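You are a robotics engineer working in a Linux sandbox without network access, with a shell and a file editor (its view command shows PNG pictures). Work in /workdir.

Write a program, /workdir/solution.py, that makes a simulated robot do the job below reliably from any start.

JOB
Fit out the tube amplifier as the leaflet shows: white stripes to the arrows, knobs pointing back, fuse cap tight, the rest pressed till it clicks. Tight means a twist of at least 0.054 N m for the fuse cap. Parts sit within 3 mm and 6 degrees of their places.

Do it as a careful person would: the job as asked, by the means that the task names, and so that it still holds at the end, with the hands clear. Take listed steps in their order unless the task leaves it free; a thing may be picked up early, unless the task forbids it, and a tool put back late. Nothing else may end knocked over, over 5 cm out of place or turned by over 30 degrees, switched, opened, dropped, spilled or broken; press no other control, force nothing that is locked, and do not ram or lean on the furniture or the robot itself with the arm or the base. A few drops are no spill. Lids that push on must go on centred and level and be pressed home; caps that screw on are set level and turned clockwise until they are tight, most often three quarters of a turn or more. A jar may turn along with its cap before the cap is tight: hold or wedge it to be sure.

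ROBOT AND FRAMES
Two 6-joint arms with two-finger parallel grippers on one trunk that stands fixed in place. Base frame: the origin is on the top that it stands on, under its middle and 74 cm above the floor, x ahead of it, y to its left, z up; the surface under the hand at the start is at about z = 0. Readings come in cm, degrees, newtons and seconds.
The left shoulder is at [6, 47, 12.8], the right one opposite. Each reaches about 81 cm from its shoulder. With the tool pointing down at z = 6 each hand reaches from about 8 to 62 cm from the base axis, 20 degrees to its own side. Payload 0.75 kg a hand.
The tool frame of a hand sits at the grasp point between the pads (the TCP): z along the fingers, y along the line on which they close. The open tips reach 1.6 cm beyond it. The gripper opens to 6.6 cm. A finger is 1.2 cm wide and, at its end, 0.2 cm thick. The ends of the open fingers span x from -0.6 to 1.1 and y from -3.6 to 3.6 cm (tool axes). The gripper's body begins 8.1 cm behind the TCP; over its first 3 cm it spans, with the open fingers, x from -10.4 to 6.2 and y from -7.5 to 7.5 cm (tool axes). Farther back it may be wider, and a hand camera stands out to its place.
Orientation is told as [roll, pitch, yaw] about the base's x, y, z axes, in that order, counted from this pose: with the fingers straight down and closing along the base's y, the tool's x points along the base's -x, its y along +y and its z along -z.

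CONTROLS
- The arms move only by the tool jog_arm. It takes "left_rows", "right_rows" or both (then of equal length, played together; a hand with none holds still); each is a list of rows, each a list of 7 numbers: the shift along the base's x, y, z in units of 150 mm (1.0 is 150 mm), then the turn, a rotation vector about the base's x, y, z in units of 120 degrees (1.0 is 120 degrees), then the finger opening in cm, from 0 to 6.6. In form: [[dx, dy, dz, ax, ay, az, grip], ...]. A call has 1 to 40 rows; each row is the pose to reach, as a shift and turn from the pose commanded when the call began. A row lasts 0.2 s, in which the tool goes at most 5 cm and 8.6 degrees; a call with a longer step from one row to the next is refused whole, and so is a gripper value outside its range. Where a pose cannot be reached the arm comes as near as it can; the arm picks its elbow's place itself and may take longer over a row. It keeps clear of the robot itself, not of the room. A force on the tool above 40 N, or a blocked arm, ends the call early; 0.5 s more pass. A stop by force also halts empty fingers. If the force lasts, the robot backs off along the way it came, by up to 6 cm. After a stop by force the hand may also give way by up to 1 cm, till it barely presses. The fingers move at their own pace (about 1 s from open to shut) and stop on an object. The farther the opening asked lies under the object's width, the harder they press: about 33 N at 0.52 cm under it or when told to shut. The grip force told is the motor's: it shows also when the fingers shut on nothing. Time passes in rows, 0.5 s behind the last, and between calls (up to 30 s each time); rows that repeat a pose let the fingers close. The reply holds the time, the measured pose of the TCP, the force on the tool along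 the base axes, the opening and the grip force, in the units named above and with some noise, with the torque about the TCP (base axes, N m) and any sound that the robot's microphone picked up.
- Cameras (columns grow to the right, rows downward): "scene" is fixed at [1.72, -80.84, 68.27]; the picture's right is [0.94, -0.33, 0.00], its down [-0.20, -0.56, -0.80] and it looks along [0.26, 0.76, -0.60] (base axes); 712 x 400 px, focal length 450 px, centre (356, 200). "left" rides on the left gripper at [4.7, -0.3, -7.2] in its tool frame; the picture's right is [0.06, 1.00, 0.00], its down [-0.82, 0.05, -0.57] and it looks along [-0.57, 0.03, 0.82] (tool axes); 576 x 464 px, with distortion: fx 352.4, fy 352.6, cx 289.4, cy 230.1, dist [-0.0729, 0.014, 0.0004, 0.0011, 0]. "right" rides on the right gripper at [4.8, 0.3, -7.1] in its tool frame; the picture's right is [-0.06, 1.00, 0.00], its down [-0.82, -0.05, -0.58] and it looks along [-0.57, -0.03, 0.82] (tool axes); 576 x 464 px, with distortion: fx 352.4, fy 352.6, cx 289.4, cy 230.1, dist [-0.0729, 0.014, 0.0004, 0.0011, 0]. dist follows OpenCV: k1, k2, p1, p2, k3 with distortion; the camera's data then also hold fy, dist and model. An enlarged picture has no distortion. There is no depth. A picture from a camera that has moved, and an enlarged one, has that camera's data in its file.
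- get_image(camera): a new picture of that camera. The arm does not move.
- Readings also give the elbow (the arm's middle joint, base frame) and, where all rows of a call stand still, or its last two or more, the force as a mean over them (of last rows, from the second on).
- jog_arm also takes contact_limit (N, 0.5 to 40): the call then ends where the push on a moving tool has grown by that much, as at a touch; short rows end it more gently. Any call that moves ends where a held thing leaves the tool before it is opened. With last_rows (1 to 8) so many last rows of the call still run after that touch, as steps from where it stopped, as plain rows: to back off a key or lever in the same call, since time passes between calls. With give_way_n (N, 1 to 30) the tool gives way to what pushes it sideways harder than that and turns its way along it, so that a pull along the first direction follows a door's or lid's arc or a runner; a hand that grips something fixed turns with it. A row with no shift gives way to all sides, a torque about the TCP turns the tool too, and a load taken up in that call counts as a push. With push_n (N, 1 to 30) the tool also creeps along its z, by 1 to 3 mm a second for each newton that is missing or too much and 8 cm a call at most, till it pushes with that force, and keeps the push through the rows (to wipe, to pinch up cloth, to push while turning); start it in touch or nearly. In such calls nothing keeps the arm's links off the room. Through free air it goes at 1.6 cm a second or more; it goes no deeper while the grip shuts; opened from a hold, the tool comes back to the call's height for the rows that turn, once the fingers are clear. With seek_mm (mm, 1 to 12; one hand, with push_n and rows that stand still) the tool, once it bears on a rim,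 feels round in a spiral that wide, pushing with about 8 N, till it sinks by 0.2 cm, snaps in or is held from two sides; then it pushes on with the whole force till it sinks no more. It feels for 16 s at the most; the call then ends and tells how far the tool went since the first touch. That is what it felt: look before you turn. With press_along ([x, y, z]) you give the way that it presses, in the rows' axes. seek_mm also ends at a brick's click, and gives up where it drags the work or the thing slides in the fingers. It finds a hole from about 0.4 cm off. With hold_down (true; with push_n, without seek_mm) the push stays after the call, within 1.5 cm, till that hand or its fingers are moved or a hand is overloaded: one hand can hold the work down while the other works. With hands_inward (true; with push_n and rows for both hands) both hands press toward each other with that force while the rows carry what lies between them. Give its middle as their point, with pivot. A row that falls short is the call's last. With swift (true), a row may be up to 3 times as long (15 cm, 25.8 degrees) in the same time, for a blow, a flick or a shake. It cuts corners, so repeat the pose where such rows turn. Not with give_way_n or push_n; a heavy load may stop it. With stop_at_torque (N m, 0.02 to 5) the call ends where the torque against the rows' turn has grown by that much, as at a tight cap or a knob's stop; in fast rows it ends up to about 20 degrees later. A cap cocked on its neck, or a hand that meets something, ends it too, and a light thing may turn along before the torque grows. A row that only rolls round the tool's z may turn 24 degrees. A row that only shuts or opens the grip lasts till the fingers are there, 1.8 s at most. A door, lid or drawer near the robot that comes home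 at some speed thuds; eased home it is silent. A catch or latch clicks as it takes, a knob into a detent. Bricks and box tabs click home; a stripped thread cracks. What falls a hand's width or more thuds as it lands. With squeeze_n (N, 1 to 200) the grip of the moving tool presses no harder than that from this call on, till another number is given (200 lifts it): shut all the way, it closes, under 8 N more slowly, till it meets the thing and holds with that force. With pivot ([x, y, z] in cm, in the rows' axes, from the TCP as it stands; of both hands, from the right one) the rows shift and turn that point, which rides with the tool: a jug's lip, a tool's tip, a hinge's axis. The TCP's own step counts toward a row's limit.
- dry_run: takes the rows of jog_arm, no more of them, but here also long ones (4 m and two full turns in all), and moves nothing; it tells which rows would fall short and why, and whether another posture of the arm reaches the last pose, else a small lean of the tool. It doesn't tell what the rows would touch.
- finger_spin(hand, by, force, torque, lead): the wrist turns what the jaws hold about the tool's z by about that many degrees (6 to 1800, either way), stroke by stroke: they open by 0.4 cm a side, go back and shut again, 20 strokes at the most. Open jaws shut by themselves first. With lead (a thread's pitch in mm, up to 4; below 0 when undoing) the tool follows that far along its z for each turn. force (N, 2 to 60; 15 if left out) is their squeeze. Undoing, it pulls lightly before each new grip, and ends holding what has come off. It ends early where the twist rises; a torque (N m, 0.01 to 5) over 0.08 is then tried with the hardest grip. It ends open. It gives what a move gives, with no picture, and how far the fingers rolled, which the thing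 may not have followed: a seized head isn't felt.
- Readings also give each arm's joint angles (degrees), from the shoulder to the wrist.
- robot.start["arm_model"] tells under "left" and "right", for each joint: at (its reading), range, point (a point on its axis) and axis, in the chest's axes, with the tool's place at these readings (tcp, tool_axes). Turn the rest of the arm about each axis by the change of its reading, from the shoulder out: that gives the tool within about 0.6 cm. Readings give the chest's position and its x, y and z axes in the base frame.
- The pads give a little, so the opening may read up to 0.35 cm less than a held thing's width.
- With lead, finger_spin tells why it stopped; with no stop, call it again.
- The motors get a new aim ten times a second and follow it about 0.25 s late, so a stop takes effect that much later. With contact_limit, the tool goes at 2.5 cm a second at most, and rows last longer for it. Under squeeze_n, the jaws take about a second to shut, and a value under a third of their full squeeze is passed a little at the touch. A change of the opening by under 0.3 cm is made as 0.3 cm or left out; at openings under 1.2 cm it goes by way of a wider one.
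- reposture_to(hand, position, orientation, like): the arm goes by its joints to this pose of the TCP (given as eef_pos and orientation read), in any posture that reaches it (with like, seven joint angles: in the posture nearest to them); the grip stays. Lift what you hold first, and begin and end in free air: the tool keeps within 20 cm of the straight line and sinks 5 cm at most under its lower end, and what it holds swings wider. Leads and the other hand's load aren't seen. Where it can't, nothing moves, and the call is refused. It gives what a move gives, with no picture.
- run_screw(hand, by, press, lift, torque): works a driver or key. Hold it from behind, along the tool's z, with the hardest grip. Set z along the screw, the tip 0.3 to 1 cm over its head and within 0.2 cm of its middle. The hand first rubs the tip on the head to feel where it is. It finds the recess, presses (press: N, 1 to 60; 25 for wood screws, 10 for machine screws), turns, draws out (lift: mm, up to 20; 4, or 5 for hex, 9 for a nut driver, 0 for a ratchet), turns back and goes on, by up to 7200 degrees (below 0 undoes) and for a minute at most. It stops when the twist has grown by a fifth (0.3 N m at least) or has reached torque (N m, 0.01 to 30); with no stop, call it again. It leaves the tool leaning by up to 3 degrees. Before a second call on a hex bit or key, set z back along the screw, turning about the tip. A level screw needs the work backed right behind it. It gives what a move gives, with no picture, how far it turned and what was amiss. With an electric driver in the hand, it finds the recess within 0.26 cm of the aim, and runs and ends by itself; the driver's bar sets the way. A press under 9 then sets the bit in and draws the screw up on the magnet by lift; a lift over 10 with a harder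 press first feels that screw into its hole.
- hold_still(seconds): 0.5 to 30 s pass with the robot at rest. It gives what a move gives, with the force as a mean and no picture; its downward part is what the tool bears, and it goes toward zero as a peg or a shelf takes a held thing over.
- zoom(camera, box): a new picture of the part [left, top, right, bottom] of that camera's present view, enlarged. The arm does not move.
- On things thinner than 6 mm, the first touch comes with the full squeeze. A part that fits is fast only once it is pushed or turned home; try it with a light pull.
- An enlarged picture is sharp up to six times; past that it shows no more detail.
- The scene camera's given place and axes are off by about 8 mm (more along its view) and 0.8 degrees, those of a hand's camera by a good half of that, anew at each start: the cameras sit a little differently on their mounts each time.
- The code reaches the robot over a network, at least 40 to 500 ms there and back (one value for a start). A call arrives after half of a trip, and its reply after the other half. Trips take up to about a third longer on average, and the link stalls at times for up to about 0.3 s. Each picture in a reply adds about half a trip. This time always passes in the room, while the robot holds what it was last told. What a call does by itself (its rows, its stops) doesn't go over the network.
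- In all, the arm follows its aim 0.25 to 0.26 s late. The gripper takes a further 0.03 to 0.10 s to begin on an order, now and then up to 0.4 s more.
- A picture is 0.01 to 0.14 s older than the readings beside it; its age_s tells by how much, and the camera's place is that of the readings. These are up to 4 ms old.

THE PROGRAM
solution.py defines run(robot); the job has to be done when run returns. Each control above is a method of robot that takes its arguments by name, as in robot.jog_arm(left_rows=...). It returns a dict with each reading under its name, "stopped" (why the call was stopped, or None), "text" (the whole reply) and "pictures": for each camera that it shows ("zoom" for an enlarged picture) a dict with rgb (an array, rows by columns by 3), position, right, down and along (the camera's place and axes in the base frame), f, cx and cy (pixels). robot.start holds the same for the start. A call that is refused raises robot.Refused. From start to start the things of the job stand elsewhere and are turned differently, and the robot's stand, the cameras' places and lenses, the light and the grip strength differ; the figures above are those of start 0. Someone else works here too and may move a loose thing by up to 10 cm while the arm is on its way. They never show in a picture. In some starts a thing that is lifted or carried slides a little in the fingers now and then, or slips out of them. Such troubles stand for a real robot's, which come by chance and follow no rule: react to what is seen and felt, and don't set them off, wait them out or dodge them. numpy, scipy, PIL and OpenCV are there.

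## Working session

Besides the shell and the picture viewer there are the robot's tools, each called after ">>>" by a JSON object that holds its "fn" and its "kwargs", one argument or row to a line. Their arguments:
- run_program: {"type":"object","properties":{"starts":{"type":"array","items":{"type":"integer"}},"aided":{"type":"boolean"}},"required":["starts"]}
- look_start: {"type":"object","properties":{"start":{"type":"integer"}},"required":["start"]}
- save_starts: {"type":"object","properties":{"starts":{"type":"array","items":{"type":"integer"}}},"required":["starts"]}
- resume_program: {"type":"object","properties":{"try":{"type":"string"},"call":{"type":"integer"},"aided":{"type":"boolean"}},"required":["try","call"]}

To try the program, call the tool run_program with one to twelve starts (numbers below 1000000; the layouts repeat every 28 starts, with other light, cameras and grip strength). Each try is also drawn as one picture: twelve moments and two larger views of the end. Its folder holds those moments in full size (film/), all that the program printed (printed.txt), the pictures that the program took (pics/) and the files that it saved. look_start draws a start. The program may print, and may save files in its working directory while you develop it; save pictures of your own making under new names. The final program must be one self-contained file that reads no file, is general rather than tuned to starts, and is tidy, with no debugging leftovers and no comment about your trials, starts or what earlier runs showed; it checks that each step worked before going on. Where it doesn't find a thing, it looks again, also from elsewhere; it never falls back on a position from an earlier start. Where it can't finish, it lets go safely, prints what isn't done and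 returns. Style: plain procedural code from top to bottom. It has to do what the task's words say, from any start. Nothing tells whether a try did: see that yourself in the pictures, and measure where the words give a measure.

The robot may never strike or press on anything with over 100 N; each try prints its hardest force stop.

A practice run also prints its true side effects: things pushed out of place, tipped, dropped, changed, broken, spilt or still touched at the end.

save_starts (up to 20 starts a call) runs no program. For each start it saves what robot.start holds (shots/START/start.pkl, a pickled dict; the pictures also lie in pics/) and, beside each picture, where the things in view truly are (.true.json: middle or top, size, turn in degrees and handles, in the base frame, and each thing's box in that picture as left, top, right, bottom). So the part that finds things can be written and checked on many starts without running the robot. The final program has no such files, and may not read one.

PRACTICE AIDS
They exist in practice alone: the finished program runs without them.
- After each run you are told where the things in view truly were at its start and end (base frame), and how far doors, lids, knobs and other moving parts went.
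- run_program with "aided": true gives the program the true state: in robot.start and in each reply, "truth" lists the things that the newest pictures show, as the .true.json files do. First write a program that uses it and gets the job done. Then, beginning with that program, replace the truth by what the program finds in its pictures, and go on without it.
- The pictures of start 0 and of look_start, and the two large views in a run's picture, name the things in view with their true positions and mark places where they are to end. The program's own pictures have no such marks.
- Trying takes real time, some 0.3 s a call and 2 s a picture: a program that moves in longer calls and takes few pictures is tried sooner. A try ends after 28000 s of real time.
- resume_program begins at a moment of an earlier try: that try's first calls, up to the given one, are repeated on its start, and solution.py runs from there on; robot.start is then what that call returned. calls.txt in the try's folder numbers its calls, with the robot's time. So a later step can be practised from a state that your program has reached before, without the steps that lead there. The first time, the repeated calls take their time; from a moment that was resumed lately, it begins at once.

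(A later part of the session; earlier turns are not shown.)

```bash
cd /workdir; cat src/06_parts.py src/07_finding.py src/08_fitting.py
```

```text
# ---------------------------------------------------------------- the parts
# A part's frame lies in its seat, z up along its axis and x towards its white mark. Its outline runs
# from the bottom to the top as (height, radius, material of the stretch that begins there).

OCTAL_PLUG = [(-1.3, 0, None), (-1.3, 0.4, None), (-1.15, 0.98, None)]
OUTLINES = {
    'capacitor': OCTAL_PLUG + [(0, 0.98, 'black'), (0, 1.6, 'black'), (1.16, 1.6, 'blue'), (1.18, 1.73, 'blue'),
                               (6.75, 1.73, 'blue'), (7, 1.4, None), (7, 0, None)],
    'rectifier': OCTAL_PLUG + [(0, 0.98, 'brown'), (0, 1.64, 'brown'), (2.2, 1.64, 'glass'), (2.22, 1.5, 'glass'),
                               (5.2, 2.17, 'glass'), (6.2, 2.17, 'glass'), (8.2, 1.57, 'glass'), (9.4, 1.53, 'glass'),
                               (10.15, 1.05, 'glass'), (10.6, 0, None)],
    'power': OCTAL_PLUG + [(0, 0.98, 'black'), (0, 1.64, 'black'), (1.95, 1.64, 'glass'), (1.97, 1.53, 'glass'),
                           (7.1, 1.55, 'glass'), (7.85, 1.05, 'glass'), (8.3, 0, None)],
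    'preamp': [(-0.7, 0, None), (-0.7, 0.6, None), (0, 0.6, 'glass'), (0, 0.9, 'glass'), (0.2, 1.04, 'glass'),
               (3.9, 1.04, 'glass'), (4.25, 0.75, 'glass'), (4.6, 0.15, None), (4.9, 0.12, None), (4.9, 0, None)],
    'shield': [(0, 0, None), (0, 1.4, 'silver'), (6, 1.4, None), (6, 0, None)],
    'fuse': [(0, 0, 'silver'), (0, 0.3, 'silver'), (0.65, 0.31, 'glass'), (2.55, 0.31, 'silver'), (3.2, 0.3, 'silver'),
             (3.2, 0, None)],
    'cap': [(0, 0, 'black'), (0, 1.13, 'black'), (2.4, 1.13, 'black'), (2.58, 1.03, 'black'), (2.7, 0, None)],
    'jewel': [(0, 0, None), (0, 0.95, None), (1.1, 0.95, None), (1.1, 0.8, 'red'), (1.55, 0.67, 'red'), (1.83, 0.35, 'red'),
              (1.83, 0, None)],
    'knob': [(0, 0, 'maroon'), (0, 1.59, 'maroon'), (0.2, 1.59, 'maroon'), (0.55, 1.25, 'maroon'), (1.85, 1.12, 'maroon'),
             (2, 1, 'maroon'), (2, 0, None)],
}
MARKS = {  # the white mark's middle line from (height, radius) to (height, radius), and its width
    'capacitor': ((0.25, 1.64), (0.95, 1.64), 0.4), 'rectifier': ((0.3, 1.68), (1.9, 1.68), 0.4),
    'power': ((0.3, 1.68), (1.7, 1.68), 0.4), 'knob': ((2.03, 0.45), (2.03, 1.15), 0.24),
}
JOBS = [('capacitor', OCTAL_SOCKETS[0], DECK + 1.45), ('rectifier', OCTAL_SOCKETS[1], DECK + 1.45),
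        ('power', OCTAL_SOCKETS[2], DECK + 1.45), ('power', OCTAL_SOCKETS[3], DECK + 1.45),
        ('preamp', PREAMP_SOCKETS[0], DECK + 0.8), ('preamp', PREAMP_SOCKETS[1], DECK + 0.8),
        ('shield', PREAMP_SOCKETS[0], DECK), ('shield', PREAMP_SOCKETS[1], DECK),
        ('fuse', FUSE_HOLDER, DECK), ('cap', FUSE_HOLDER, DECK + 0.9), ('jewel', PILOT_POST, DECK + 0.2),
        ('knob', SHAFTS[0], DECK + 0.4), ('knob', SHAFTS[1], DECK + 0.4)]
ENTRY = {'capacitor': 1.25, 'rectifier': 1.25, 'power': 1.25, 'preamp': 0.7, 'shield': 5.7, 'fuse': 2.05, 'cap': 2.35,
         'jewel': 0.8, 'knob': 1.15}  # how high over its seat a part can first touch
BLOCK_HALF, BLOCK_TOP = (9.5, 7.2), 2.0
LEAFLET_LEAN = 36 * DEG


def outline(kind):
    """Heights and radii of the corners of a part's outline."""
    return np.array([corner[:2] for corner in OUTLINES[kind]], float).T


def radius_at(kind, height):
    heights, radii = outline(kind)
    return np.interp(height, heights + 1e-6 * np.arange(len(heights)), radii)


def middle_of(kind):
    return np.array([0, 0, outline(kind)[0][[0, -1]].mean()])


def size_of(kind):
    """Radius of the ball about the part's middle that holds it."""
    heights, radii = outline(kind)
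    return np.hypot(heights - middle_of(kind)[Z], radii).max()


def part_solids(kind, pose):
    heights, radii = outline(kind)
    if kind == 'rectifier':
        return [cylinder(pose, radii.max(), heights[0], 7.8), cylinder(pose, radius_at(kind, 7.8), 7.8, heights[-1])]
    return [cylinder(pose, radii.max(), heights[0], heights[-1])]


def part_balls(kind):
    heights, radii = outline(kind)
    along = np.arange(heights[0] + 0.3, heights[-1], 0.5)
    radius = np.minimum(radius_at(kind, along), np.minimum(along - heights[0], heights[-1] - along) + 0.1)
    return np.c_[0 * along, 0 * along, along, radius]


def rest_poses(kind):
    """The ways in which a part can rest on a level top, its middle over the origin; a slender one can only lie."""
    heights, radii = outline(kind)
    corners = np.c_[np.r_[radii, -radii], np.r_[heights, heights] - middle_of(kind)[Z]]
    tilts = np.arange(0, 181) * DEG
    rise = (corners @ [np.sin(tilts), -np.cos(tilts)]).max(0)
    padded = np.r_[rise[1], rise, rise[-2]]
    stable = (rise <= padded[:-2]) & (rise <= padded[2:]) & ((radii.max() > 0.22 * np.ptp(heights)) | (np.sin(tilts) > 0.5))
    return shift(0, 0, rise[stable]) @ turn(Y, tilts[stable]) @ shift(*-middle_of(kind))


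def surface_of(kind):
    """Patches of a part's surface: their places, normals, areas and materials."""
    step = 0.2 + 0.1 * size_of(kind)
    patches = []
    for (low, inner, material), (high, outer, _) in zip(OUTLINES[kind], OUTLINES[kind][1:]):
        span = np.hypot(high - low, outer - inner)
        rings = int(round(span / step)) or int(span > 0.3)
        for share in (np.arange(rings) + 0.5) / max(rings, 1):
            height, radius = low + share * (high - low), inner + share * (outer - inner)
            count = int(2 * np.pi * radius / step) + 3
            for angle in (np.arange(count) + len(patches) % 3 / 3) * 2 * np.pi / count:
                out = np.array([np.cos(angle), np.sin(angle)])
                patches.append((np.r_[radius * out, height], np.r_[(high - low) * out, inner - outer] / span,
                                2 * np.pi * radius * span / rings / count, material))
    return patches


def pose_of(part):
    return part['pose'] if part['holder'] is None else tool_pose(part['holder']) @ part['in_tool']


def seat_of(job):
    """Where a part is to end: stripes to the front, pointers to the back."""
    kind, (x, y), height = job
    return world['chassis'] @ shift(x, y, height) @ turn(Z, (90 if kind == 'knob' else -90) * DEG)


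def turned_over(kind, pose):
    return pose @ shift(*middle_of(kind)) @ turn(X, np.pi) @ shift(*-middle_of(kind))


# ---------------------------------------------------------------- finding things by their colours
# A colour is told as log(red / green), log(green / blue) and log(brightness), each less that of the wood.

MATERIALS = {
    'ground': ((0, -0.015, -0.1), (0.045, 0.045, 0.3)),
    'block': ((0, -0.15, -0.43), (0.05, 0.05, 0.22)),
    'paper': ((-0.18, -0.22, -0.1), (0.07, 0.08, 0.5)),
    'blue': ((-0.42, -0.62, -0.28), (0.1, 0.12, 0.3)),
    'black': ((-0.12, -0.2, -0.7), (0.065, 0.075, 0.2)),
    'brown': ((0.19, -0.1, -0.32), (0.07, 0.07, 0.25)),
    'glass': ((-0.16, -0.22, -0.2), (0.055, 0.065, 0.2)),
    'silver': ((-0.2, -0.31, 0.28), (0.08, 0.11, 0.25)),
    'maroon': ((0.04, -0.2, -0.58), (0.06, 0.06, 0.25)),
    'red': ((0.75, -0.2, -0.45), (0.2, 0.1, 0.3)),
}
LAYER = {material: layer for layer, material in enumerate(MATERIALS)}


def colours(picture, blur=0.8):
    red, green, blue = cv2.split(np.log(cv2.GaussianBlur(picture['rgb'].astype(np.float32), (0, 0), blur) + 4))
    brightness = (red + green + blue) / 3
    return cv2.merge([red - green, green - blue - 0.13 * brightness, brightness])


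def learn_wood(hand, pictures):
    """Note the table's colour as this hand's camera shows it."""
    spots = np.c_[(*grid(np.arange(12, 45, 1.5), np.arange(-45, 45, 1.5), [0]),)]
    seen = []
    for picture in pictures:
        if picture['hand'] == hand:
            pixels = project(picture, spots)
            seen.append(sample(colours(picture), pixels[inside(picture, pixels)]))
    seen = np.vstack(seen)
    world[hand]['wood'] = np.median(seen[seen[:, 1] > np.percentile(seen[:, 1], 75)], 0)


def against_wood(picture):
    """The picture's colours less that of the wood in it."""
    image, wood = colours(picture), world[picture['hand']]['wood']
    some = image[::4, ::4].reshape(-1, 3)
    for reach in (0.15, 0.08):
        alike = length(some[:, :2] - wood[:2]) < reach
        wood = np.median(some[alike], 0) if alike.mean() > 0.02 else np.r_[wood[:2], np.median(some[:, 2])]
    return image - wood.astype(np.float32)


def solid_mask(picture, solid, grow=0.2):
    """Pixels covered by a box or a cylinder."""
    if solid['round']:
        angle, z = grid(np.arange(0, 360, 30) * DEG, np.linspace(-1, 1, 5))
        corners = np.c_[np.cos(angle), np.sin(angle), z]
    else:
        corners = np.c_[(*grid(*[np.linspace(-1, 1, 5)] * 3),)]
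    return outline_mask(picture, np.c_[apply(solid['pose'], corners * solid['half']), np.full(len(corners), grow)])


def weigh_colours(picture, hidden_by):
    """For each pixel and material, from -100 to 100, how much it looks like it; 0 where the view is blocked."""
    image = against_wood(picture)
    likeness = [np.exp(-0.5 * np.square((image - np.float32(mean)) / np.float32(spread)).sum(-1))
                for mean, spread in MATERIALS.values()]
    if world['block'] is not None:
        on_block = solid_mask(picture, block_solid(world['block']))
        likeness[0] = np.where(on_block, np.maximum(likeness[0], likeness[LAYER['block']]), likeness[0])
    rivals = [0.01] + [2 * likeness[0] + 0.02] * (len(likeness) - 1)
    evidence = np.stack([200 * own / (own + rival) - 100 for own, rival in zip(likeness, rivals)], -1).astype(np.int8)
    hidden = robot_mask(picture).copy()
    for solid in hidden_by:
        hidden |= solid_mask(picture, solid)
    hidden[[0, -1]] = hidden[:, [0, -1]] = True
    evidence[hidden] = 0
    return dict(picture, evidence=evidence, open=~hidden, solids=list(hidden_by))


def pattern(patches, halo):
    """Patches as arrays, with a halo of bare ground at the given distance round the outline."""
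    places, normals, areas, materials = (np.array(column) for column in zip(*patches))
    known = np.array([material is not None for material in materials])
    around = np.arange(len(places) if halo else 0)
    layers = np.array([LAYER[material] for material in materials[known]] + [LAYER['ground']] * len(around))
    return {'places': np.float32(np.vstack([places[known], (places + halo * normals)[around]])),
            'normals': np.float32(np.vstack([normals[known], normals[around]])),
            'areas': np.float32(np.r_[areas[known], areas[around]]),
            'layers': layers, 'halo': np.arange(len(layers)) >= known.sum()}


def agreement(model, poses, views):
    """For each pose, from -1 to 1, how well the views bear out a pattern; it tends to 0 where little is seen."""
    total, seen, best_seen = np.zeros((3, len(poses), 2))
    sides = np.float32(np.c_[model['layers'] > 0, model['layers'] == 0])
    for view in views:
        near = np.flatnonzero(inside(view, project(view, poses[:, :3, 3]), -model.get('reach', 30)))
        for some in np.array_split(near, len(near) // 1000 + 1):
            local = np.float32(inverse(view['pose']) @ poses[some])
            places = apply(local, model['places']).astype(np.float32)
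            facing = -(unit(places) * (model['normals'] @ np.swapaxes(local[:, :3, :3], 1, 2))).sum(-1)
            weight = model['areas'] * np.where(model['halo'], np.maximum(1 - 3 * np.abs(facing), 0), np.maximum(facing, 0))
            whole = weight @ sides + 1e-9
            pixels = np.clip(project(view, places, np.eye(4, dtype=np.float32)) + 0.5, 0, np.array(view['open'].shape[::-1]) - 1)
            columns, rows = np.moveaxis(pixels.astype(int), -1, 0)
            total[some] += (weight * view['evidence'][rows, columns, model['layers']]) @ sides / whole / 100
            share = (weight * view['open'][rows, columns]) @ sides / whole
            seen[some] += share
            best_seen[some] = np.maximum(best_seen[some], share)
    return np.sort(total / (seen + 0.15) * np.minimum(best_seen / model.get('least_seen', (0.9, 0.6)), 1), 1) @ [0.7, 0.3]


def best_pose(model, poses, views, middle=(0, 0, 0), step=0.5):
    """The best of the poses after sliding and turning it on its top for a better fit, and its agreement."""
    if len(poses) == 0:
        return None, -1
    poses = poses[np.argsort(-agreement(model, poses, views))[:6]]
    for spread in step * 0.65 ** np.arange(6):
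        poses = poses[np.arange(120) % len(poses)]
        x, y, spin = RANDOM.normal(0, spread, (3, len(poses))) * (np.arange(len(poses)) >= 6)
        centre = apply(poses, middle).T
        poses = shift(centre[X] + x, centre[Y] + y, 0) @ turn(Z, spin * 0.2 / step * 0.5) @ shift(-centre[X], -centre[Y], 0) @ poses
        scores = agreement(model, poses, views)
        poses = poses[np.argsort(-scores)[:6]]
    return poses[0], scores.max()


def placed(spots, headings):
    """Poses at each of the spots, turned to each of the headings."""
    return (shift(*spots.T)[:, None] @ turn(Z, headings)).reshape(-1, 4, 4)


def block_solid(pose):
    return box(pose @ shift(0, 0, BLOCK_TOP / 2), (*BLOCK_HALF, BLOCK_TOP / 2))


def find_block(views):
    up = (0, 0, 1)
    patches = [((x, y, BLOCK_TOP), up, 1, 'block') if abs(x) < BLOCK_HALF[X] and abs(y) < BLOCK_HALF[Y] else ((x, y, 0), up, 1, 'ground')
               for x, y in zip(*grid(np.r_[-10.4, np.linspace(-9.1, 9.1, 9), 10.4], np.r_[-8.1, np.linspace(-6.8, 6.8, 7), 8.1]))]
    model = dict(pattern(patches, 0), reach=100)
    spots = np.c_[(*grid(np.arange(8, 58, 2), np.arange(-50, 51, 2), [0]),)]
    spots = spots[standing_out(spots + (0, 0, BLOCK_TOP), views, ['block']) > 0]
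    return best_pose(model, placed(spots, np.arange(0, 180, 12) * DEG), views, step=1.0)


def find_leaflet(views):
    """The pose of the leaflet's lower edge, and its agreement."""
    up, sheet = (0, 0, 1), turn(Y, LEAFLET_LEAN)
    patches = [(apply(sheet, (0, y, z)), -sheet[:3, X], 1, 'paper') for y, z in zip(*grid(np.linspace(-20, 20, 15), (0.6, 2, 5)))]
    patches += [((x, y, 0), up, 1, 'ground') for x, y in zip(*grid((-0.7, -2), np.linspace(-20, 20, 15)))]
    patches += [((x, y, 0), up, 1, 'ground') for x, y in zip(*grid((0, 0.5), (-26, -24, -22, 22, 24, 26)))]
    spots = np.c_[(*grid(np.arange(34, 68), np.arange(-27, 28, 3), [0]),)]
    return best_pose(dict(pattern(patches, 0), reach=200, least_seen=0.3), placed(spots, np.arange(-15, 16, 3) * DEG), views, step=1.0)


def standing_out(spots, views, materials):
    """For each spot, from -1 to 1, how much the views show one of the materials there."""
    total, seen = np.zeros(len(spots)), np.zeros(len(spots))
    for view in views:
        columns, rows = np.clip(project(view, spots) + 0.5, 0, np.array(view['open'].shape[::-1]) - 1).astype(int).T
        total += view['evidence'][rows, columns][:, [LAYER[material] for material in materials]].max(1) / 100
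        seen += view['open'][rows, columns]
    return total / (seen + 0.25)


def find_resting(kind, views, spots):
    """For each way in which a part can rest over one of the spots, its likeliest pose and that pose's agreement."""
    model, found = pattern(surface_of(kind), 0.55), []
    materials = {corner[2] for corner in OUTLINES[kind]} - {None}
    spots = spots[gap_at(spots + (0, 0, 0.5), views[0]['solids']) > 0.3]
    on_block = distance_to(block_solid(world['block']), spots + (0, 0, 1)) < 0
    tops = spots + np.outer(on_block, (0, 0, BLOCK_TOP))
    for rest, tops in [(rest, tops) for rest in rest_poses(kind)] + [(np.eye(4), tops[on_block])]:
        tops = tops[standing_out(tops + apply(rest, middle_of(kind)), views, materials) > 0.05]
        lying = abs(rest[Z, Z]) < 0.99
        found.append(best_pose(model, placed(tops, np.arange(0, 360, 15 if lying else 360) * DEG) @ rest, views, middle_of(kind)))
    return [(pose, fit) for pose, fit in found if pose is not None]


def usual(kind, pose):
    """Whether a part rests as such parts mostly do: the short ones upright, the long ones lying."""
    return (pose[..., Z, Z] > 0.99) == (kind in ('cap', 'jewel', 'knob'))


# ---------------------------------------------------------------- measuring parts by their edges

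EDGE_STEP = 0.02  # cm between the samples across an edge


def contour(kind, eye):
    """Points on the edges that a part shows to an eye, and the edges' directions, all in the part's frame."""
    corners, points, ways = OUTLINES[kind], [], []
    heights, radii = outline(kind)
    normals = unit(np.c_[np.diff(heights), -np.diff(radii)])
    aside, bearing, step = length(eye[:2]), heading(eye), 0.07 * size_of(kind)

    def add(height, radius, angle, rise, widen, around):
        out = np.c_[np.cos(angle), np.sin(angle), 0 * angle]
        points.append(np.reshape(radius, (-1, 1)) * out + np.outer(height, (0, 0, 1)))
        ways.append(widen * out + around * np.cross((0, 0, 1), out) + (0, 0, rise))

    limits = (normals[:, 0] * radii[:-1] + normals[:, 1] * (heights[:-1] - eye[Z])) / aside
    for i in np.flatnonzero(heights[:-1] >= 0):
        (outward, upward), span = normals[i], np.hypot(heights[i + 1] - heights[i], radii[i + 1] - radii[i])
        if abs(limits[i]) < outward and span > 0.3:
            count = int(span / step) + 1
            share, side = grid((np.arange(count) + 0.5) / count, (-1, 1))
            add(heights[i] + share * span * outward, radii[i] - share * span * upward,
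                bearing + side * np.arccos(limits[i] / outward), outward, -upward, 0)
        if i > 0 and heights[i - 1] >= 0:
            angle = np.linspace(0, 2 * np.pi, int(2 * np.pi * radii[i] / step) + 1)[1:]
            before, after = (normals[i - 1:i + 1, :1] * np.cos(angle) > limits[i - 1:i + 1, None])
            sharp = normals[i - 1] @ normals[i] < 0.5 or corners[i - 1][2] != corners[i][2]
            angle = angle[(before != after) | (before & sharp)]
            add(np.full(len(angle), heights[i]), radii[i], bearing + angle, 0, 0, 1)
    points, ways = np.vstack(points), np.vstack(ways)
    rays = points[:, None] + unit(eye - points)[:, None] * np.arange(0.2, 2 * size_of(kind), 0.2)[:, None]
    buried = (length(rays[..., :2]) < radius_at(kind, rays[..., Z]) - 0.04) & (rays[..., Z] > 0) & (rays[..., Z] < heights[-1] - 0.02)
    return points[~buried.any(1)], ways[~buried.any(1)]


def in_sight(picture, points, solids=()):
    """Which of the points the picture shows, with neither the robot's fingers nor a solid in front of them."""
    eye = picture['pose'][:3, 3]
    sight, far = unit(points - eye), length(points - eye)
    seen = inside(picture, project(picture, points), 4)
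    for hand, (q, width) in picture['stance'].items():
        balls = carry(tool_pose(hand, q), finger_balls(width, dense=True)) if hand == picture['hand'] else np.vstack(
            [carry(tool_pose(hand, q), finger_balls(width, dense=True)), arm_balls(hand, q, width)])
        along = sight @ (balls[:, :3] - eye).T
        aside = np.sqrt(np.maximum(np.square(balls[:, :3] - eye).sum(1) - along ** 2, 0))
        seen &= ~((aside < balls[:, 3] + 0.12) & (along > 0) & (along < far[:, None] + 0.5 * balls[:, 3])).any(1)
    rays = points[:, None] - sight[:, None] * np.arange(0.5, 16, 0.7)[:, None]
    return seen & (gap_at(rays, solids).min(1) > 0.05)


def edge_profiles(kind, pose, picture, reach, solids):
    """Across each edge point: how much it looks like an edge at each offset, and how offsets follow the pose."""
    points, ways = contour(kind, apply(inverse(pose), picture['pose'][:3, 3]))
    points, ways = apply(pose, points), ways @ pose[:3, :3].T
    seen = in_sight(picture, points, solids)
    points, ways = points[seen], ways[seen]
    sight = unit(points - picture['pose'][:3, 3])
    across = unit(np.cross(ways, sight))
    offsets, sideways = np.arange(-reach, reach + 1) * EDGE_STEP, np.linspace(-0.08, 0.08, 5)
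    places = points[:, None, None] + offsets[:, None, None] * across[:, None, None] + sideways[:, None] * np.cross(sight, across)[:, None, None]
    profiles = sample(colours(picture) / np.float32([0.4, 0.5, 1]), project(picture, places)).mean(2)
    slope = length(np.gradient(cv2.GaussianBlur(profiles, (7, 1), 1.2), axis=1)) / EDGE_STEP if len(points) else profiles[..., 0]
    slope = np.maximum(slope - 0.3 * cv2.blur(slope, (15, 1)), 0) if len(points) else slope
    return slope / (slope + 0.6), np.c_[np.cross(points - apply(pose, middle_of(kind)), across), across] / EDGE_STEP


def fit_edges(kind, pose, pictures, freedom, solids=()):
    """The pose that lays a part's edges best on those in the pictures, and how well they lie (0 to 1).

    Each row of `freedom` is one standard deviation of a way in which the pose may be off: a rotation
    vector about the part's middle and a shift, in base axes.
    """
    values, centre = np.zeros(len(freedom)), shift(*apply(pose, middle_of(kind)))

    def moved(values):
        return centre @ nudge(values @ freedom) @ inverse(centre) @ pose

    for spreads, reach in (((1, 0.6, 0.35, 0.2), 50), ((0.25, 0.15, 0.09, 0.05, 0.03), 20)):
        found = [edge_profiles(kind, moved(values), picture, reach, solids) for picture in pictures]
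        strength, follow_pose = np.vstack([f[0] for f in found]), np.vstack([f[1] for f in found]) @ freedom.T
        if len(strength) < 12:
            return pose, 0.0
        best, lines = np.zeros((1, len(values))), np.arange(len(strength))
        for spread in spreads:
            steps = best[np.arange(1500) % len(best)] + RANDOM.normal(0, spread, (1500, len(values))) * RANDOM.uniform(0, 1, (1500, 1)) ** 0.5
            smooth = cv2.GaussianBlur(strength, (31, 1), 0.5 + 2.5 * spread)
            scores = smooth[lines, np.clip(steps @ follow_pose.T + reach + 0.5, 0, 2 * reach).astype(int)].mean(1)
            best = steps[np.argsort(0.003 * np.square(values + steps).sum(1) - scores)[:20]]
        values = values + best[:5].mean(0)
    return moved(values), scores.max()


def free_on_top(doubt):
    """How the pose of a part that rests on a top may be off."""
    return np.diag([1 * DEG, 1 * DEG, doubt * 12 * DEG, doubt, doubt, 0.04])


def free_in_fingers(tool, doubt):
    """How the pose of a held part may be off: mostly by a slide or a swing between the pads."""
    return np.diag([1.5 * DEG, doubt * 20 * DEG, 1.5 * DEG, doubt, min(doubt, 0.12), doubt]) @ np.kron(np.eye(2), tool[:3, :3].T)


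def find_mark(kind, pose, pictures, solids, most_aslant=75 * DEG):
    """The angle about the part's axis at which the pictures show its white mark, or None."""
    (low, inner), (high, outer), width = MARKS[kind]
    angles, share, across = np.arange(360) * DEG, np.linspace(0, 1, 7), np.array([-0.85, -0.3, 0, 0.3, 0.85]) * width
    line = np.stack(np.broadcast_arrays((inner + share * (outer - inner))[:, None], across, (low + share * (high - low))[:, None]), -1)
    frames = pose @ turn(Z, angles)
    points = apply(frames, line.reshape(-1, 3)).reshape(360, 7, 5, 3)
    normals = frames[:, :3, :3] @ unit(np.array([high - low, 0, inner - outer]) * (1 if high > low else -1))
    total, weights, squarest = np.zeros((3, 360))
    for picture in pictures:
        light = sample(colours(picture)[..., 2], project(picture, points))
        contrast = np.median(light[..., 1:4].min(-1) - light[..., ::4].max(-1), 1)
        facing = (normals * unit(picture['pose'][:3, 3] - points[:, 3, 2])).sum(1)
        facing *= in_sight(picture, points[:, 3, 2], solids)
        weight = np.clip(facing - 0.25, 0, 0.4)
        total, weights, squarest = total + weight * contrast, weights + weight, np.maximum(squarest, facing)
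    contrast = total / (weights + 0.05)
    if contrast.max() < 0.25 or squarest[contrast.argmax()] < np.cos(most_aslant):
        return None
    near = (contrast > 0.5 * contrast.max()) & (np.abs(wrap(angles - angles[contrast.argmax()])) < 12 * DEG)
    return np.angle((contrast * np.exp(1j * angles))[near].sum())


def copper_stem(pose, pictures):
    """How plainly the pictures show the copper stem in the lower third of a preamp tube."""
    plain = []
    for picture in pictures:
        across = unit(np.cross(pose[:3, Z], picture['pose'][:3, 3] - pose[:3, 3]))
        points = apply(pose, np.outer(np.linspace(0.3, 1, 8), (0, 0, 1))) + np.linspace(-0.2, 0.2, 21)[:, None, None] * across
        redness = sample(colours(picture)[..., 0], project(picture, points)).mean(1)
        plain.append(redness.max() - np.median(redness))
    return np.mean(plain)


def small_hole(pose, pictures):
    """Above 0 where the pictures show a shield's small hole at its top, below 0 where it is at its bottom."""
    angles, vote = np.arange(0, 360, 15) * DEG, 0
    for picture, (height, way) in itertools.product(pictures, ((0, -1), (6, 1))):
        facing = way * pose[:3, Z] @ unit(picture['pose'][:3, 3] - apply(pose, (0, 0, height)))
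        rings = apply(pose, [[(r * np.cos(a), r * np.sin(a), height) for a in angles] for r in (0.35, 0.75, 1.1)])
        if facing > 0.3 and in_sight(picture, rings[1], standing_solids()).mean() > 0.8:
            shades = sample(colours(picture) / np.float32([0.4, 0.5, 1]), project(picture, rings))
            at_rim, beyond = length(np.median(np.diff(shades, axis=0), 1))
            vote += way * np.clip(at_rim - beyond - 0.12, -0.12, 0.12)
    return vote


def fit_either_way(kind, pose, pictures, freedom, solids):
    """Like fit_edges, but a part whose ends look alike is also tried the other way round."""
    if kind not in ('preamp', 'shield'):
        return fit_edges(kind, pose, pictures, freedom, solids)
    end_sign = copper_stem if kind == 'preamp' else small_hole
    fits = [fit_edges(kind, guess, pictures, freedom, solids) for guess in (pose, turned_over(kind, pose))]
    return fits[np.argmax([0.5 * fit + end_sign(pose, pictures) for pose, fit in fits] + np.array([0.02, 0]))]
```

```bash
cd /workdir; cat src/09_setup.py src/10_looking.py
```

```text
# ---------------------------------------------------------------- getting ready

OVERVIEW = np.array([(24, 42), (46, 36), (46, 10), (26, 20), (26, 2), (6, 4), (8, 22), (16, 32)])  # the left camera's aims


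def begin(robot):
    """Start from the robot's own figures and from a table on which anything may stand."""
    world.clear()
    world.update(robot=robot, parts=[], calibrated=False, block=None, clicked=False, tried=[], misses=[])
    world.update(grasps={}, passes={}, marks=deck_marks(draw_deck()))
    world['fixtures'] = [box(shift(32, 0, 7), (26, 45, 7)), leaflet_solid(shift(40, 0, 0), 45)]
    for hand in HANDS:
        world[hand] = dict(base=np.eye(4), fingers=np.eye(4), offset=np.zeros(6), lead=np.zeros(6), strain=np.zeros(6),
                           told_shift=np.zeros(3), grip=OPEN, lens=robot.start['pictures'][hand])
    take_readings(robot.start)
    for hand in HANDS:
        arm = world[hand]
        arm['mount'] = arm['told_mount'] = inverse(tool_pose(hand)) @ told_camera_pose(arm['lens'])


def leaflet_solid(foot, half_width):
    """The leaning leaflet, from the pose of its lower edge (x pointing away from the robot)."""
    return box(foot @ turn(Y, LEAFLET_LEAN) @ shift(1, 0, 16), (1, half_width, 16.5))


def look_down_on(hand, target, distance):
    """Bring a hand's camera over a place, as squarely as it can; tells whether it could."""
    slant, azimuth, roll, nearer = grid(np.arange(0, 41, 10) * DEG, np.arange(0, 360, 45) * DEG, np.arange(0, 360, 20) * DEG, (0, 7))
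    index, q = viewpoints(hand, cameras_looking(target, distance - nearer, slant, azimuth, roll))
    if len(index) > 0:
        travel(hand, q[np.argmin(8 * slant[index] + 0.5 * nearer[index] + length(q - world[hand]['q']) + length(q - REST))])
    return len(index) > 0


def photograph_table(scatter):
    """Pictures of the whole table from above; `scatter` moves the viewpoints about, for another look."""
    pictures = []
    for hand in HANDS:
        rest(hand)
    for hand, side in zip(HANDS, (1, -1)):
        for x, y in OVERVIEW + RANDOM.uniform(-scatter, scatter, OVERVIEW.shape):
            if look_down_on(hand, (x, side * y, 0), 37):
                pictures.append(take_picture(hand))
        rest(hand)
    return pictures


def photograph_chassis(hand, count=8):
    """Pictures of the deck in postures that differ as much as they can."""
    slant, azimuth, roll, distance = RANDOM.uniform((0, 0, 0, 22), (52 * DEG, 2 * np.pi, 2 * np.pi, 36), (4000, 4)).T
    target = apply(world['chassis'], (0, -3, DECK))
    cameras = cameras_looking(target, distance, slant, azimuth, roll)
    cameras = cameras[apply(inverse(world['chassis']), cameras[:, :3, 3])[:, Y] < 8]
    q = viewpoints(hand, cameras, margin=3)[1]
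    q = q[(joint_margin(q) > 6 * DEG) & (q[:, 4] > 25 * DEG)]
    weights, chosen = np.array([3, 2, 1.5, 1, 1.5, 0.7]), [q[0]]
    while len(chosen) < count:
        chosen.append(q[length((q[:, None] - chosen) * weights).min(1).argmax()])
    pictures = []
    while chosen:
        travel(hand, chosen.pop(length(np.array(chosen) - world[hand]['q']).argmin()))
        pictures.append(take_picture(hand))
    travel(hand, REST)
    return pictures


def sightings_in(pictures):
    found = [(picture, read_marks(picture, inverse(world['chassis']) @ picture['pose'])) for picture in pictures]
    return [(picture, marks[1], marks[2]) for picture, marks in found if marks is not None]


def find_fingertips(hand, pictures):
    """Move the hand's tool frame to where its camera shows the middle between the open fingers."""
    arm = world[hand]
    image = np.percentile([picture['rgb'].mean(2) for picture in pictures], 75, axis=0).astype(np.float32)

    def edge(x, y, places, way):
        points = np.stack(np.broadcast_arrays(x, y, FINGER_TIP), -1)
        light = cv2.GaussianBlur(sample(image, project(arm['lens'], points, arm['mount'])).mean(1), (0, 0), 3).ravel()
        return places[(way * np.gradient(light)).argmax()]

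    xs, ys, tips = np.arange(0.3, 1.4, 0.01), np.arange(2.8, 3.8, 0.01), []
    for side in (-1, 1):
        y = side * edge(np.linspace(0.25, 0.5, 6), side * ys[:, None], ys, -1)
        tips.append((edge(xs[:, None], y + side * np.linspace(0.1, 0.25, 6), xs, 1) - 0.7, y, 0))
    arm['fingers'] = shift(*np.mean(tips, 0))
    arm['mount'] = inverse(arm['fingers']) @ arm['mount']


def relate_camera(hand, pictures):
    """Split the told places of a hand's camera into a mount on the tool and a fixed shift in the base frame."""
    tools = links(hand, np.array([picture['read'] for picture in pictures]))[2]
    places = np.array([picture['position'] for picture in pictures]) - tools[:, :3, 3]
    system = np.vstack([np.c_[tool[:3, :3], np.eye(3)] for tool in tools] + [0.15 * np.eye(6)[3:]])
    values = np.linalg.lstsq(system, np.r_[places.ravel(), 0, 0, 0], rcond=None)[0]
    world[hand]['told_mount'][:3, 3], world[hand]['told_shift'] = values[:3], values[3:]


def calibrate_on_chassis(overview):
    """Find the chassis and calibrate both arms on it; the overview pictures get their true poses."""
    world['chassis'] = find_chassis([p for p in overview if abs(p['pose'][Y, 3]) < 28 and p['pose'][X, 3] > 15])
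    if world['chassis'] is None:
        raise Setback('the chassis is not to be seen')
    pictures = photograph_chassis('left') + photograph_chassis('right') + overview
    by_hand = {hand: [picture for picture in pictures if picture['hand'] == hand] for hand in HANDS}
    for hand in HANDS:
        relate_camera(hand, by_hand[hand])
    for calibrating in (True, True, False):
        for picture in pictures:
            place_picture(picture)
        if calibrating:
            sightings = sightings_in(pictures)
            misfit = calibrate(sightings)
    if misfit > 0.8 or min(sum(picture['hand'] == hand for picture, _, _ in sightings) for hand in HANDS) < 6:
        raise Setback('the pictures of the chassis do not fit together')
    world['calibrated'] = True
    for hand in HANDS:
        find_fingertips(hand, by_hand[hand])
        learn_wood(hand, overview)
        print(hand, world[hand]['told_mount'][:3, 3], world[hand]['told_shift'], world[hand]['fingers'][:3, 3])  # DEBUG
    print(f'calibrated on {len(sightings)} pictures to {misfit:.2f} px')


# ---------------------------------------------------------------- looking for parts

TABLE_SPOTS = np.c_[(*grid(np.arange(-4, 66, 0.7), np.arange(-55, 55, 0.7), [0]),)]
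SEARCH_ORDER = ('capacitor', 'rectifier', 'power', 'shield', 'preamp', 'jewel', 'knob', 'cap')  # the plainest first


def new_part(kind, pose):
    return {'kind': kind, 'pose': pose, 'holder': None, 'in_tool': None, 'job': None}


def fitted_solids():
    return [solid for part in world['parts'] if part['job'] for solid in part_solids(part['kind'], part['pose'])]


def standing_solids():
    """What hides the table: the robot's stand, the chassis with what is on it, and the leaflet."""
    leaflet = leaflet_solid(world['leaflet'] @ shift(-0.5, 0, 0), 23.5)
    return robot_stand() + chassis_solids(world['chassis']) + fitted_solids() + [leaflet]


def survey(pictures):
    """Find the leaflet, the block and all the parts that are still loose."""
    world.update(block=None, parts=[part for part in world['parts'] if part['job']])
    views = [weigh_colours(picture, robot_stand() + chassis_solids(world['chassis']) + fitted_solids()) for picture in pictures]
    (leaflet, leaflet_fit), (block, block_fit) = find_leaflet(views), find_block(views)
    if min(leaflet_fit, block_fit) < 0.3:
        raise Setback('the leaflet or the block is not to be seen')
    world.update(leaflet=leaflet, block=block)
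    world['fixtures'] = chassis_solids(world['chassis']) + [leaflet_solid(leaflet, 22), block_solid(block)]
    missing = [kind for kind, _, _ in JOBS]
    for part in world['parts']:
        missing.remove(part['kind'])
    views = [weigh_colours(picture, standing_solids()) for picture in pictures]
    for kind in sorted(set(missing) - {'fuse'}, key=SEARCH_ORDER.index):
        for _ in range(missing.count(kind)):
            found = [(pose, fit) for pose, fit in find_resting(kind, views, TABLE_SPOTS) if fit > 0.35]
            if found:
                pose = max(found, key=lambda one: one[1] + 0.1 * usual(kind, one[0]))[0]
                world['parts'].append(new_part(kind, pose))
                for view in views:
                    covered = outline_mask(view, carry(pose, part_balls(kind)), 0.3)
                    view['evidence'][covered], view['open'][covered] = 0, False
                    view['solids'] += part_solids(kind, pose)
    if 'fuse' in missing:
        ends = block @ shift([-7.6, 7.6], 0, 0.4)
        world['parts'].append(new_part('fuse', ends[length(ends[:, :3, 3]).argmin()]))


def direction(slant, azimuth):
    return np.stack(np.broadcast_arrays(np.sin(slant) * np.cos(azimuth), np.sin(slant) * np.sin(azimuth), np.cos(slant)), -1)


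def view_part(hand, part, wished, earlier=(), border=1.0):
    """An enlarged picture of a part from as near to one of the wished directions as can be, unlike the earlier ones."""
    kind, pose = part['kind'], pose_of(part)
    target, balls = apply(pose, middle_of(kind)), arm_balls(OTHER[hand])
    slant, azimuth, distance = grid(np.arange(0, 101, 10) * DEG, np.arange(0, 360, 15) * DEG, (19, 26, 36))
    ways = direction(slant, azimuth)
    heights = np.linspace(max(outline(kind)[0][0], 0), outline(kind)[0][-1], 6)
    points = apply(pose, np.outer(heights, (0, 0, 1)))
    sights = unit((target + ways * distance[:, None])[:, None] - points)
    along = ((balls[:, :3] - points[:, None]) * sights[:, :, None]).sum(-1)
    aside = np.square(balls[:, :3] - points[:, None]).sum(-1) - along ** 2
    blocked = ((aside < np.square(balls[:, 3] + 0.5)) & (along > 0.3) & (along < distance[:, None, None])).any(-1)
    rays = points[:, None] + sights[:, :, None] * np.arange(1.5, 20)[:, None]
    blocked |= gap_at(rays, surroundings(without=[part])).min(-1) < 0.6
    cost = 2.5 * angle_between(ways[:, None], np.reshape(wished, (-1, 3))).min(1) + 4 * blocked.mean(1) + 0.03 * distance
    for picture in earlier:
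        cost += 10 * np.maximum(np.abs(ways @ unit(picture['pose'][:3, 3] - target)) - 0.55, 0)
    eye, roll = grid(np.arange(len(ways)), np.arange(0, 360, 30) * DEG)
    q, ok = joints_for(hand, cameras_looking(target, distance[eye], slant[eye], azimuth[eye], roll) @ inverse(world[hand]['mount']))
    q = q[ok][np.argsort((cost[eye] + 0.15 * length(q - world[hand]['q']))[ok])]
    for some in np.array_split(q, len(q) // 150 + 1):
        for goal in some[clearance(hand, some, surroundings(), OPEN) > 2][:2]:
            way = find_way(hand, world[hand]['q'], goal)
            if way is not None:
                follow(hand, way)
                return take_picture(hand, target, size_of(kind) + border)
    raise Setback(f'the {hand} camera cannot get a view of the {kind}')


def rest(hand):
    """Take an empty hand out of the way, with its fingers open."""
    if np.abs(world[hand]['q'] - REST).max() > 5 * DEG:
        travel(hand, REST)
    if world[hand]['grip'] < OPEN:
        set_fingers(hand, OPEN)


def ring_of_directions(slant, pose=np.eye(4)):
    return direction(slant, np.arange(0, 360, 10) * DEG) @ pose[:3, :3].T


def nearest_hand(part):
    """The hand on whose side a part is, once the other one is out of its way."""
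    hand = 'left' if part['pose'][Y, 3] > 0 else 'right'
    rest(OTHER[hand])
    if world[hand]['grip'] < OPEN:
        rest(hand)
    return hand


def measure_resting(part):
    """Look closely at a part that rests somewhere: whether it is still there, just how it lies, where its mark is."""
    kind, solids, hand = part['kind'], surroundings(without=[part]), nearest_hand(part)
    lying = abs(part['pose'][Z, Z]) < 0.9
    pictures = [view_part(hand, part, ring_of_directions(0 if lying else 35 * DEG), border=2.5)]
    ends = np.array([part['pose'][:3, Z], -part['pose'][:3, Z]])
    wished = unit(ends + (0, 0, 1)) if kind == 'shield' and lying else ring_of_directions(45 * DEG)
    pictures.append(view_part(hand, part, wished, pictures, border=2.5))
    guesses = [(shift(x, y, 0) @ part['pose'], 1) for x, y in zip(*grid((-0.5, 0, 0.5), (-0.5, 0, 0.5)))]
    if kind != 'fuse':
        neighbours = [s for other in world['parts'] if other is not part for s in part_solids(other['kind'], other['pose'])]
        views = [weigh_colours(picture, standing_solids() + neighbours) for picture in pictures]
        near = length(TABLE_SPOTS[:, :2] - apply(part['pose'], middle_of(kind))[:2]) < 2.2
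        guesses = find_resting(kind, views, TABLE_SPOTS[near])
    fits = [(*fit_either_way(kind, guess, pictures, free_on_top(0.25), solids), colour) for guess, colour in guesses if colour > 0.3]
    pose, fit, _ = max(fits, key=lambda one: one[1] + 0.4 * one[2] + 0.08 * usual(kind, one[0]), default=(None, 0, 0))
    if fit < 0.45:
        raise Setback(f'the {kind} is no longer where it was seen')
    lying, ends = abs(pose[Z, Z]) < 0.9, np.array([pose[:3, Z], -pose[:3, Z]])
    for _ in range(2 if kind == 'shield' else 0):
        if abs(small_hole(pose, pictures)) < 0.03:
            pictures.append(view_part(hand, part, unit(ends + (0, 0, 0.7)), border=2.5))
    if kind == 'shield' and small_hole(pose, pictures) < 0:
        pose = turned_over(kind, pose)
    part['pose'] = pose
    print('  rest fit', round(fit, 2), truth_of(part))  # DEBUG
    for _ in range(3 if kind in MARKS else 0):
        angle = find_mark(kind, pose, pictures, solids)
        if angle is not None:
            part['pose'] = pose @ turn(Z, angle)
            break
        pictures.append(view_part(hand, part, unit(np.outer((-1, 1), pose[:3, Y]) + (0, 0, 0.8)) if lying else ring_of_directions(55 * DEG), pictures))


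def measure_held(part):
    """Have the free hand's camera look at a held part, and note how it sits in the fingers."""
    kind, holder = part['kind'], part['holder']
    hand, pose, solids = OTHER[holder], pose_of(part), surroundings()
    if world[hand]['grip'] < OPEN:
        set_fingers(hand, OPEN)
    slant = (45 if kind == 'knob' else 80) * DEG
    wished = direction(slant, np.array([-35, 35]) * DEG) @ pose[:3, :3].T if kind in MARKS else ring_of_directions(slant, pose)
    pictures = [view_part(hand, part, wished)]
    pictures.append(view_part(hand, part, ring_of_directions(slant, pose), pictures))
    pictures.append(take_picture(holder, apply(pose, middle_of(kind)), size_of(kind) + 1))
    rest(hand)
    tool = tool_pose(holder)
    for picture in pictures:
        picture['pose'] = tool @ inverse(tool_pose(holder, picture['stance'][holder][0])) @ picture['pose']
    for doubt in (0.25, 0.25, 0.6, 0.6):
        pose, fit = fit_either_way(kind, pose_of(part), pictures, free_in_fingers(tool, doubt), solids)
        if fit > 0.6:
            break
    if fit < 0.4:
        raise Setback(f'the {kind} is not to be made out in the fingers')
    angle = find_mark(kind, pose, pictures, solids, 52 * DEG) if kind in MARKS else None
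    part['mark_seen'] |= angle is not None
    before = pose_of(part)  # DEBUG
    part['in_tool'] = inverse(tool) @ pose @ turn(Z, angle or 0)
    print('  held', round(fit, 2), angle and round(angle / DEG, 1), dif(before, pose), truth_of(part))  # DEBUG


def measure_standing(part, seat):
    """Look at a part that has been left in its seat, and note how high and how upright it stands."""
    kind, solids, hand = part['kind'], surroundings(without=[part]), nearest_hand(part)
    wished, pictures = ring_of_directions((45 if kind == 'knob' else 65) * DEG), []
    for _ in range(4):
        pictures.append(view_part(hand, part, wished, pictures))
        pose, fit = fit_edges(kind, part['pose'], pictures[-2:], np.diag([2 * DEG, 2 * DEG, 0, 0.1, 0.1, 0.3]), solids)
        if fit > 0.4 and len(pictures) > 1:
            break
    else:
        forget(part)
        raise Setback(f'the {kind} is not to be seen in its seat')
    part['pose'] = pose @ turn(Z, kind in MARKS and find_mark(kind, pose, pictures, solids) or 0)
    print('  stands', round(fit, 2), dif(seat, part['pose']), truth_of(part))  # DEBUG
```

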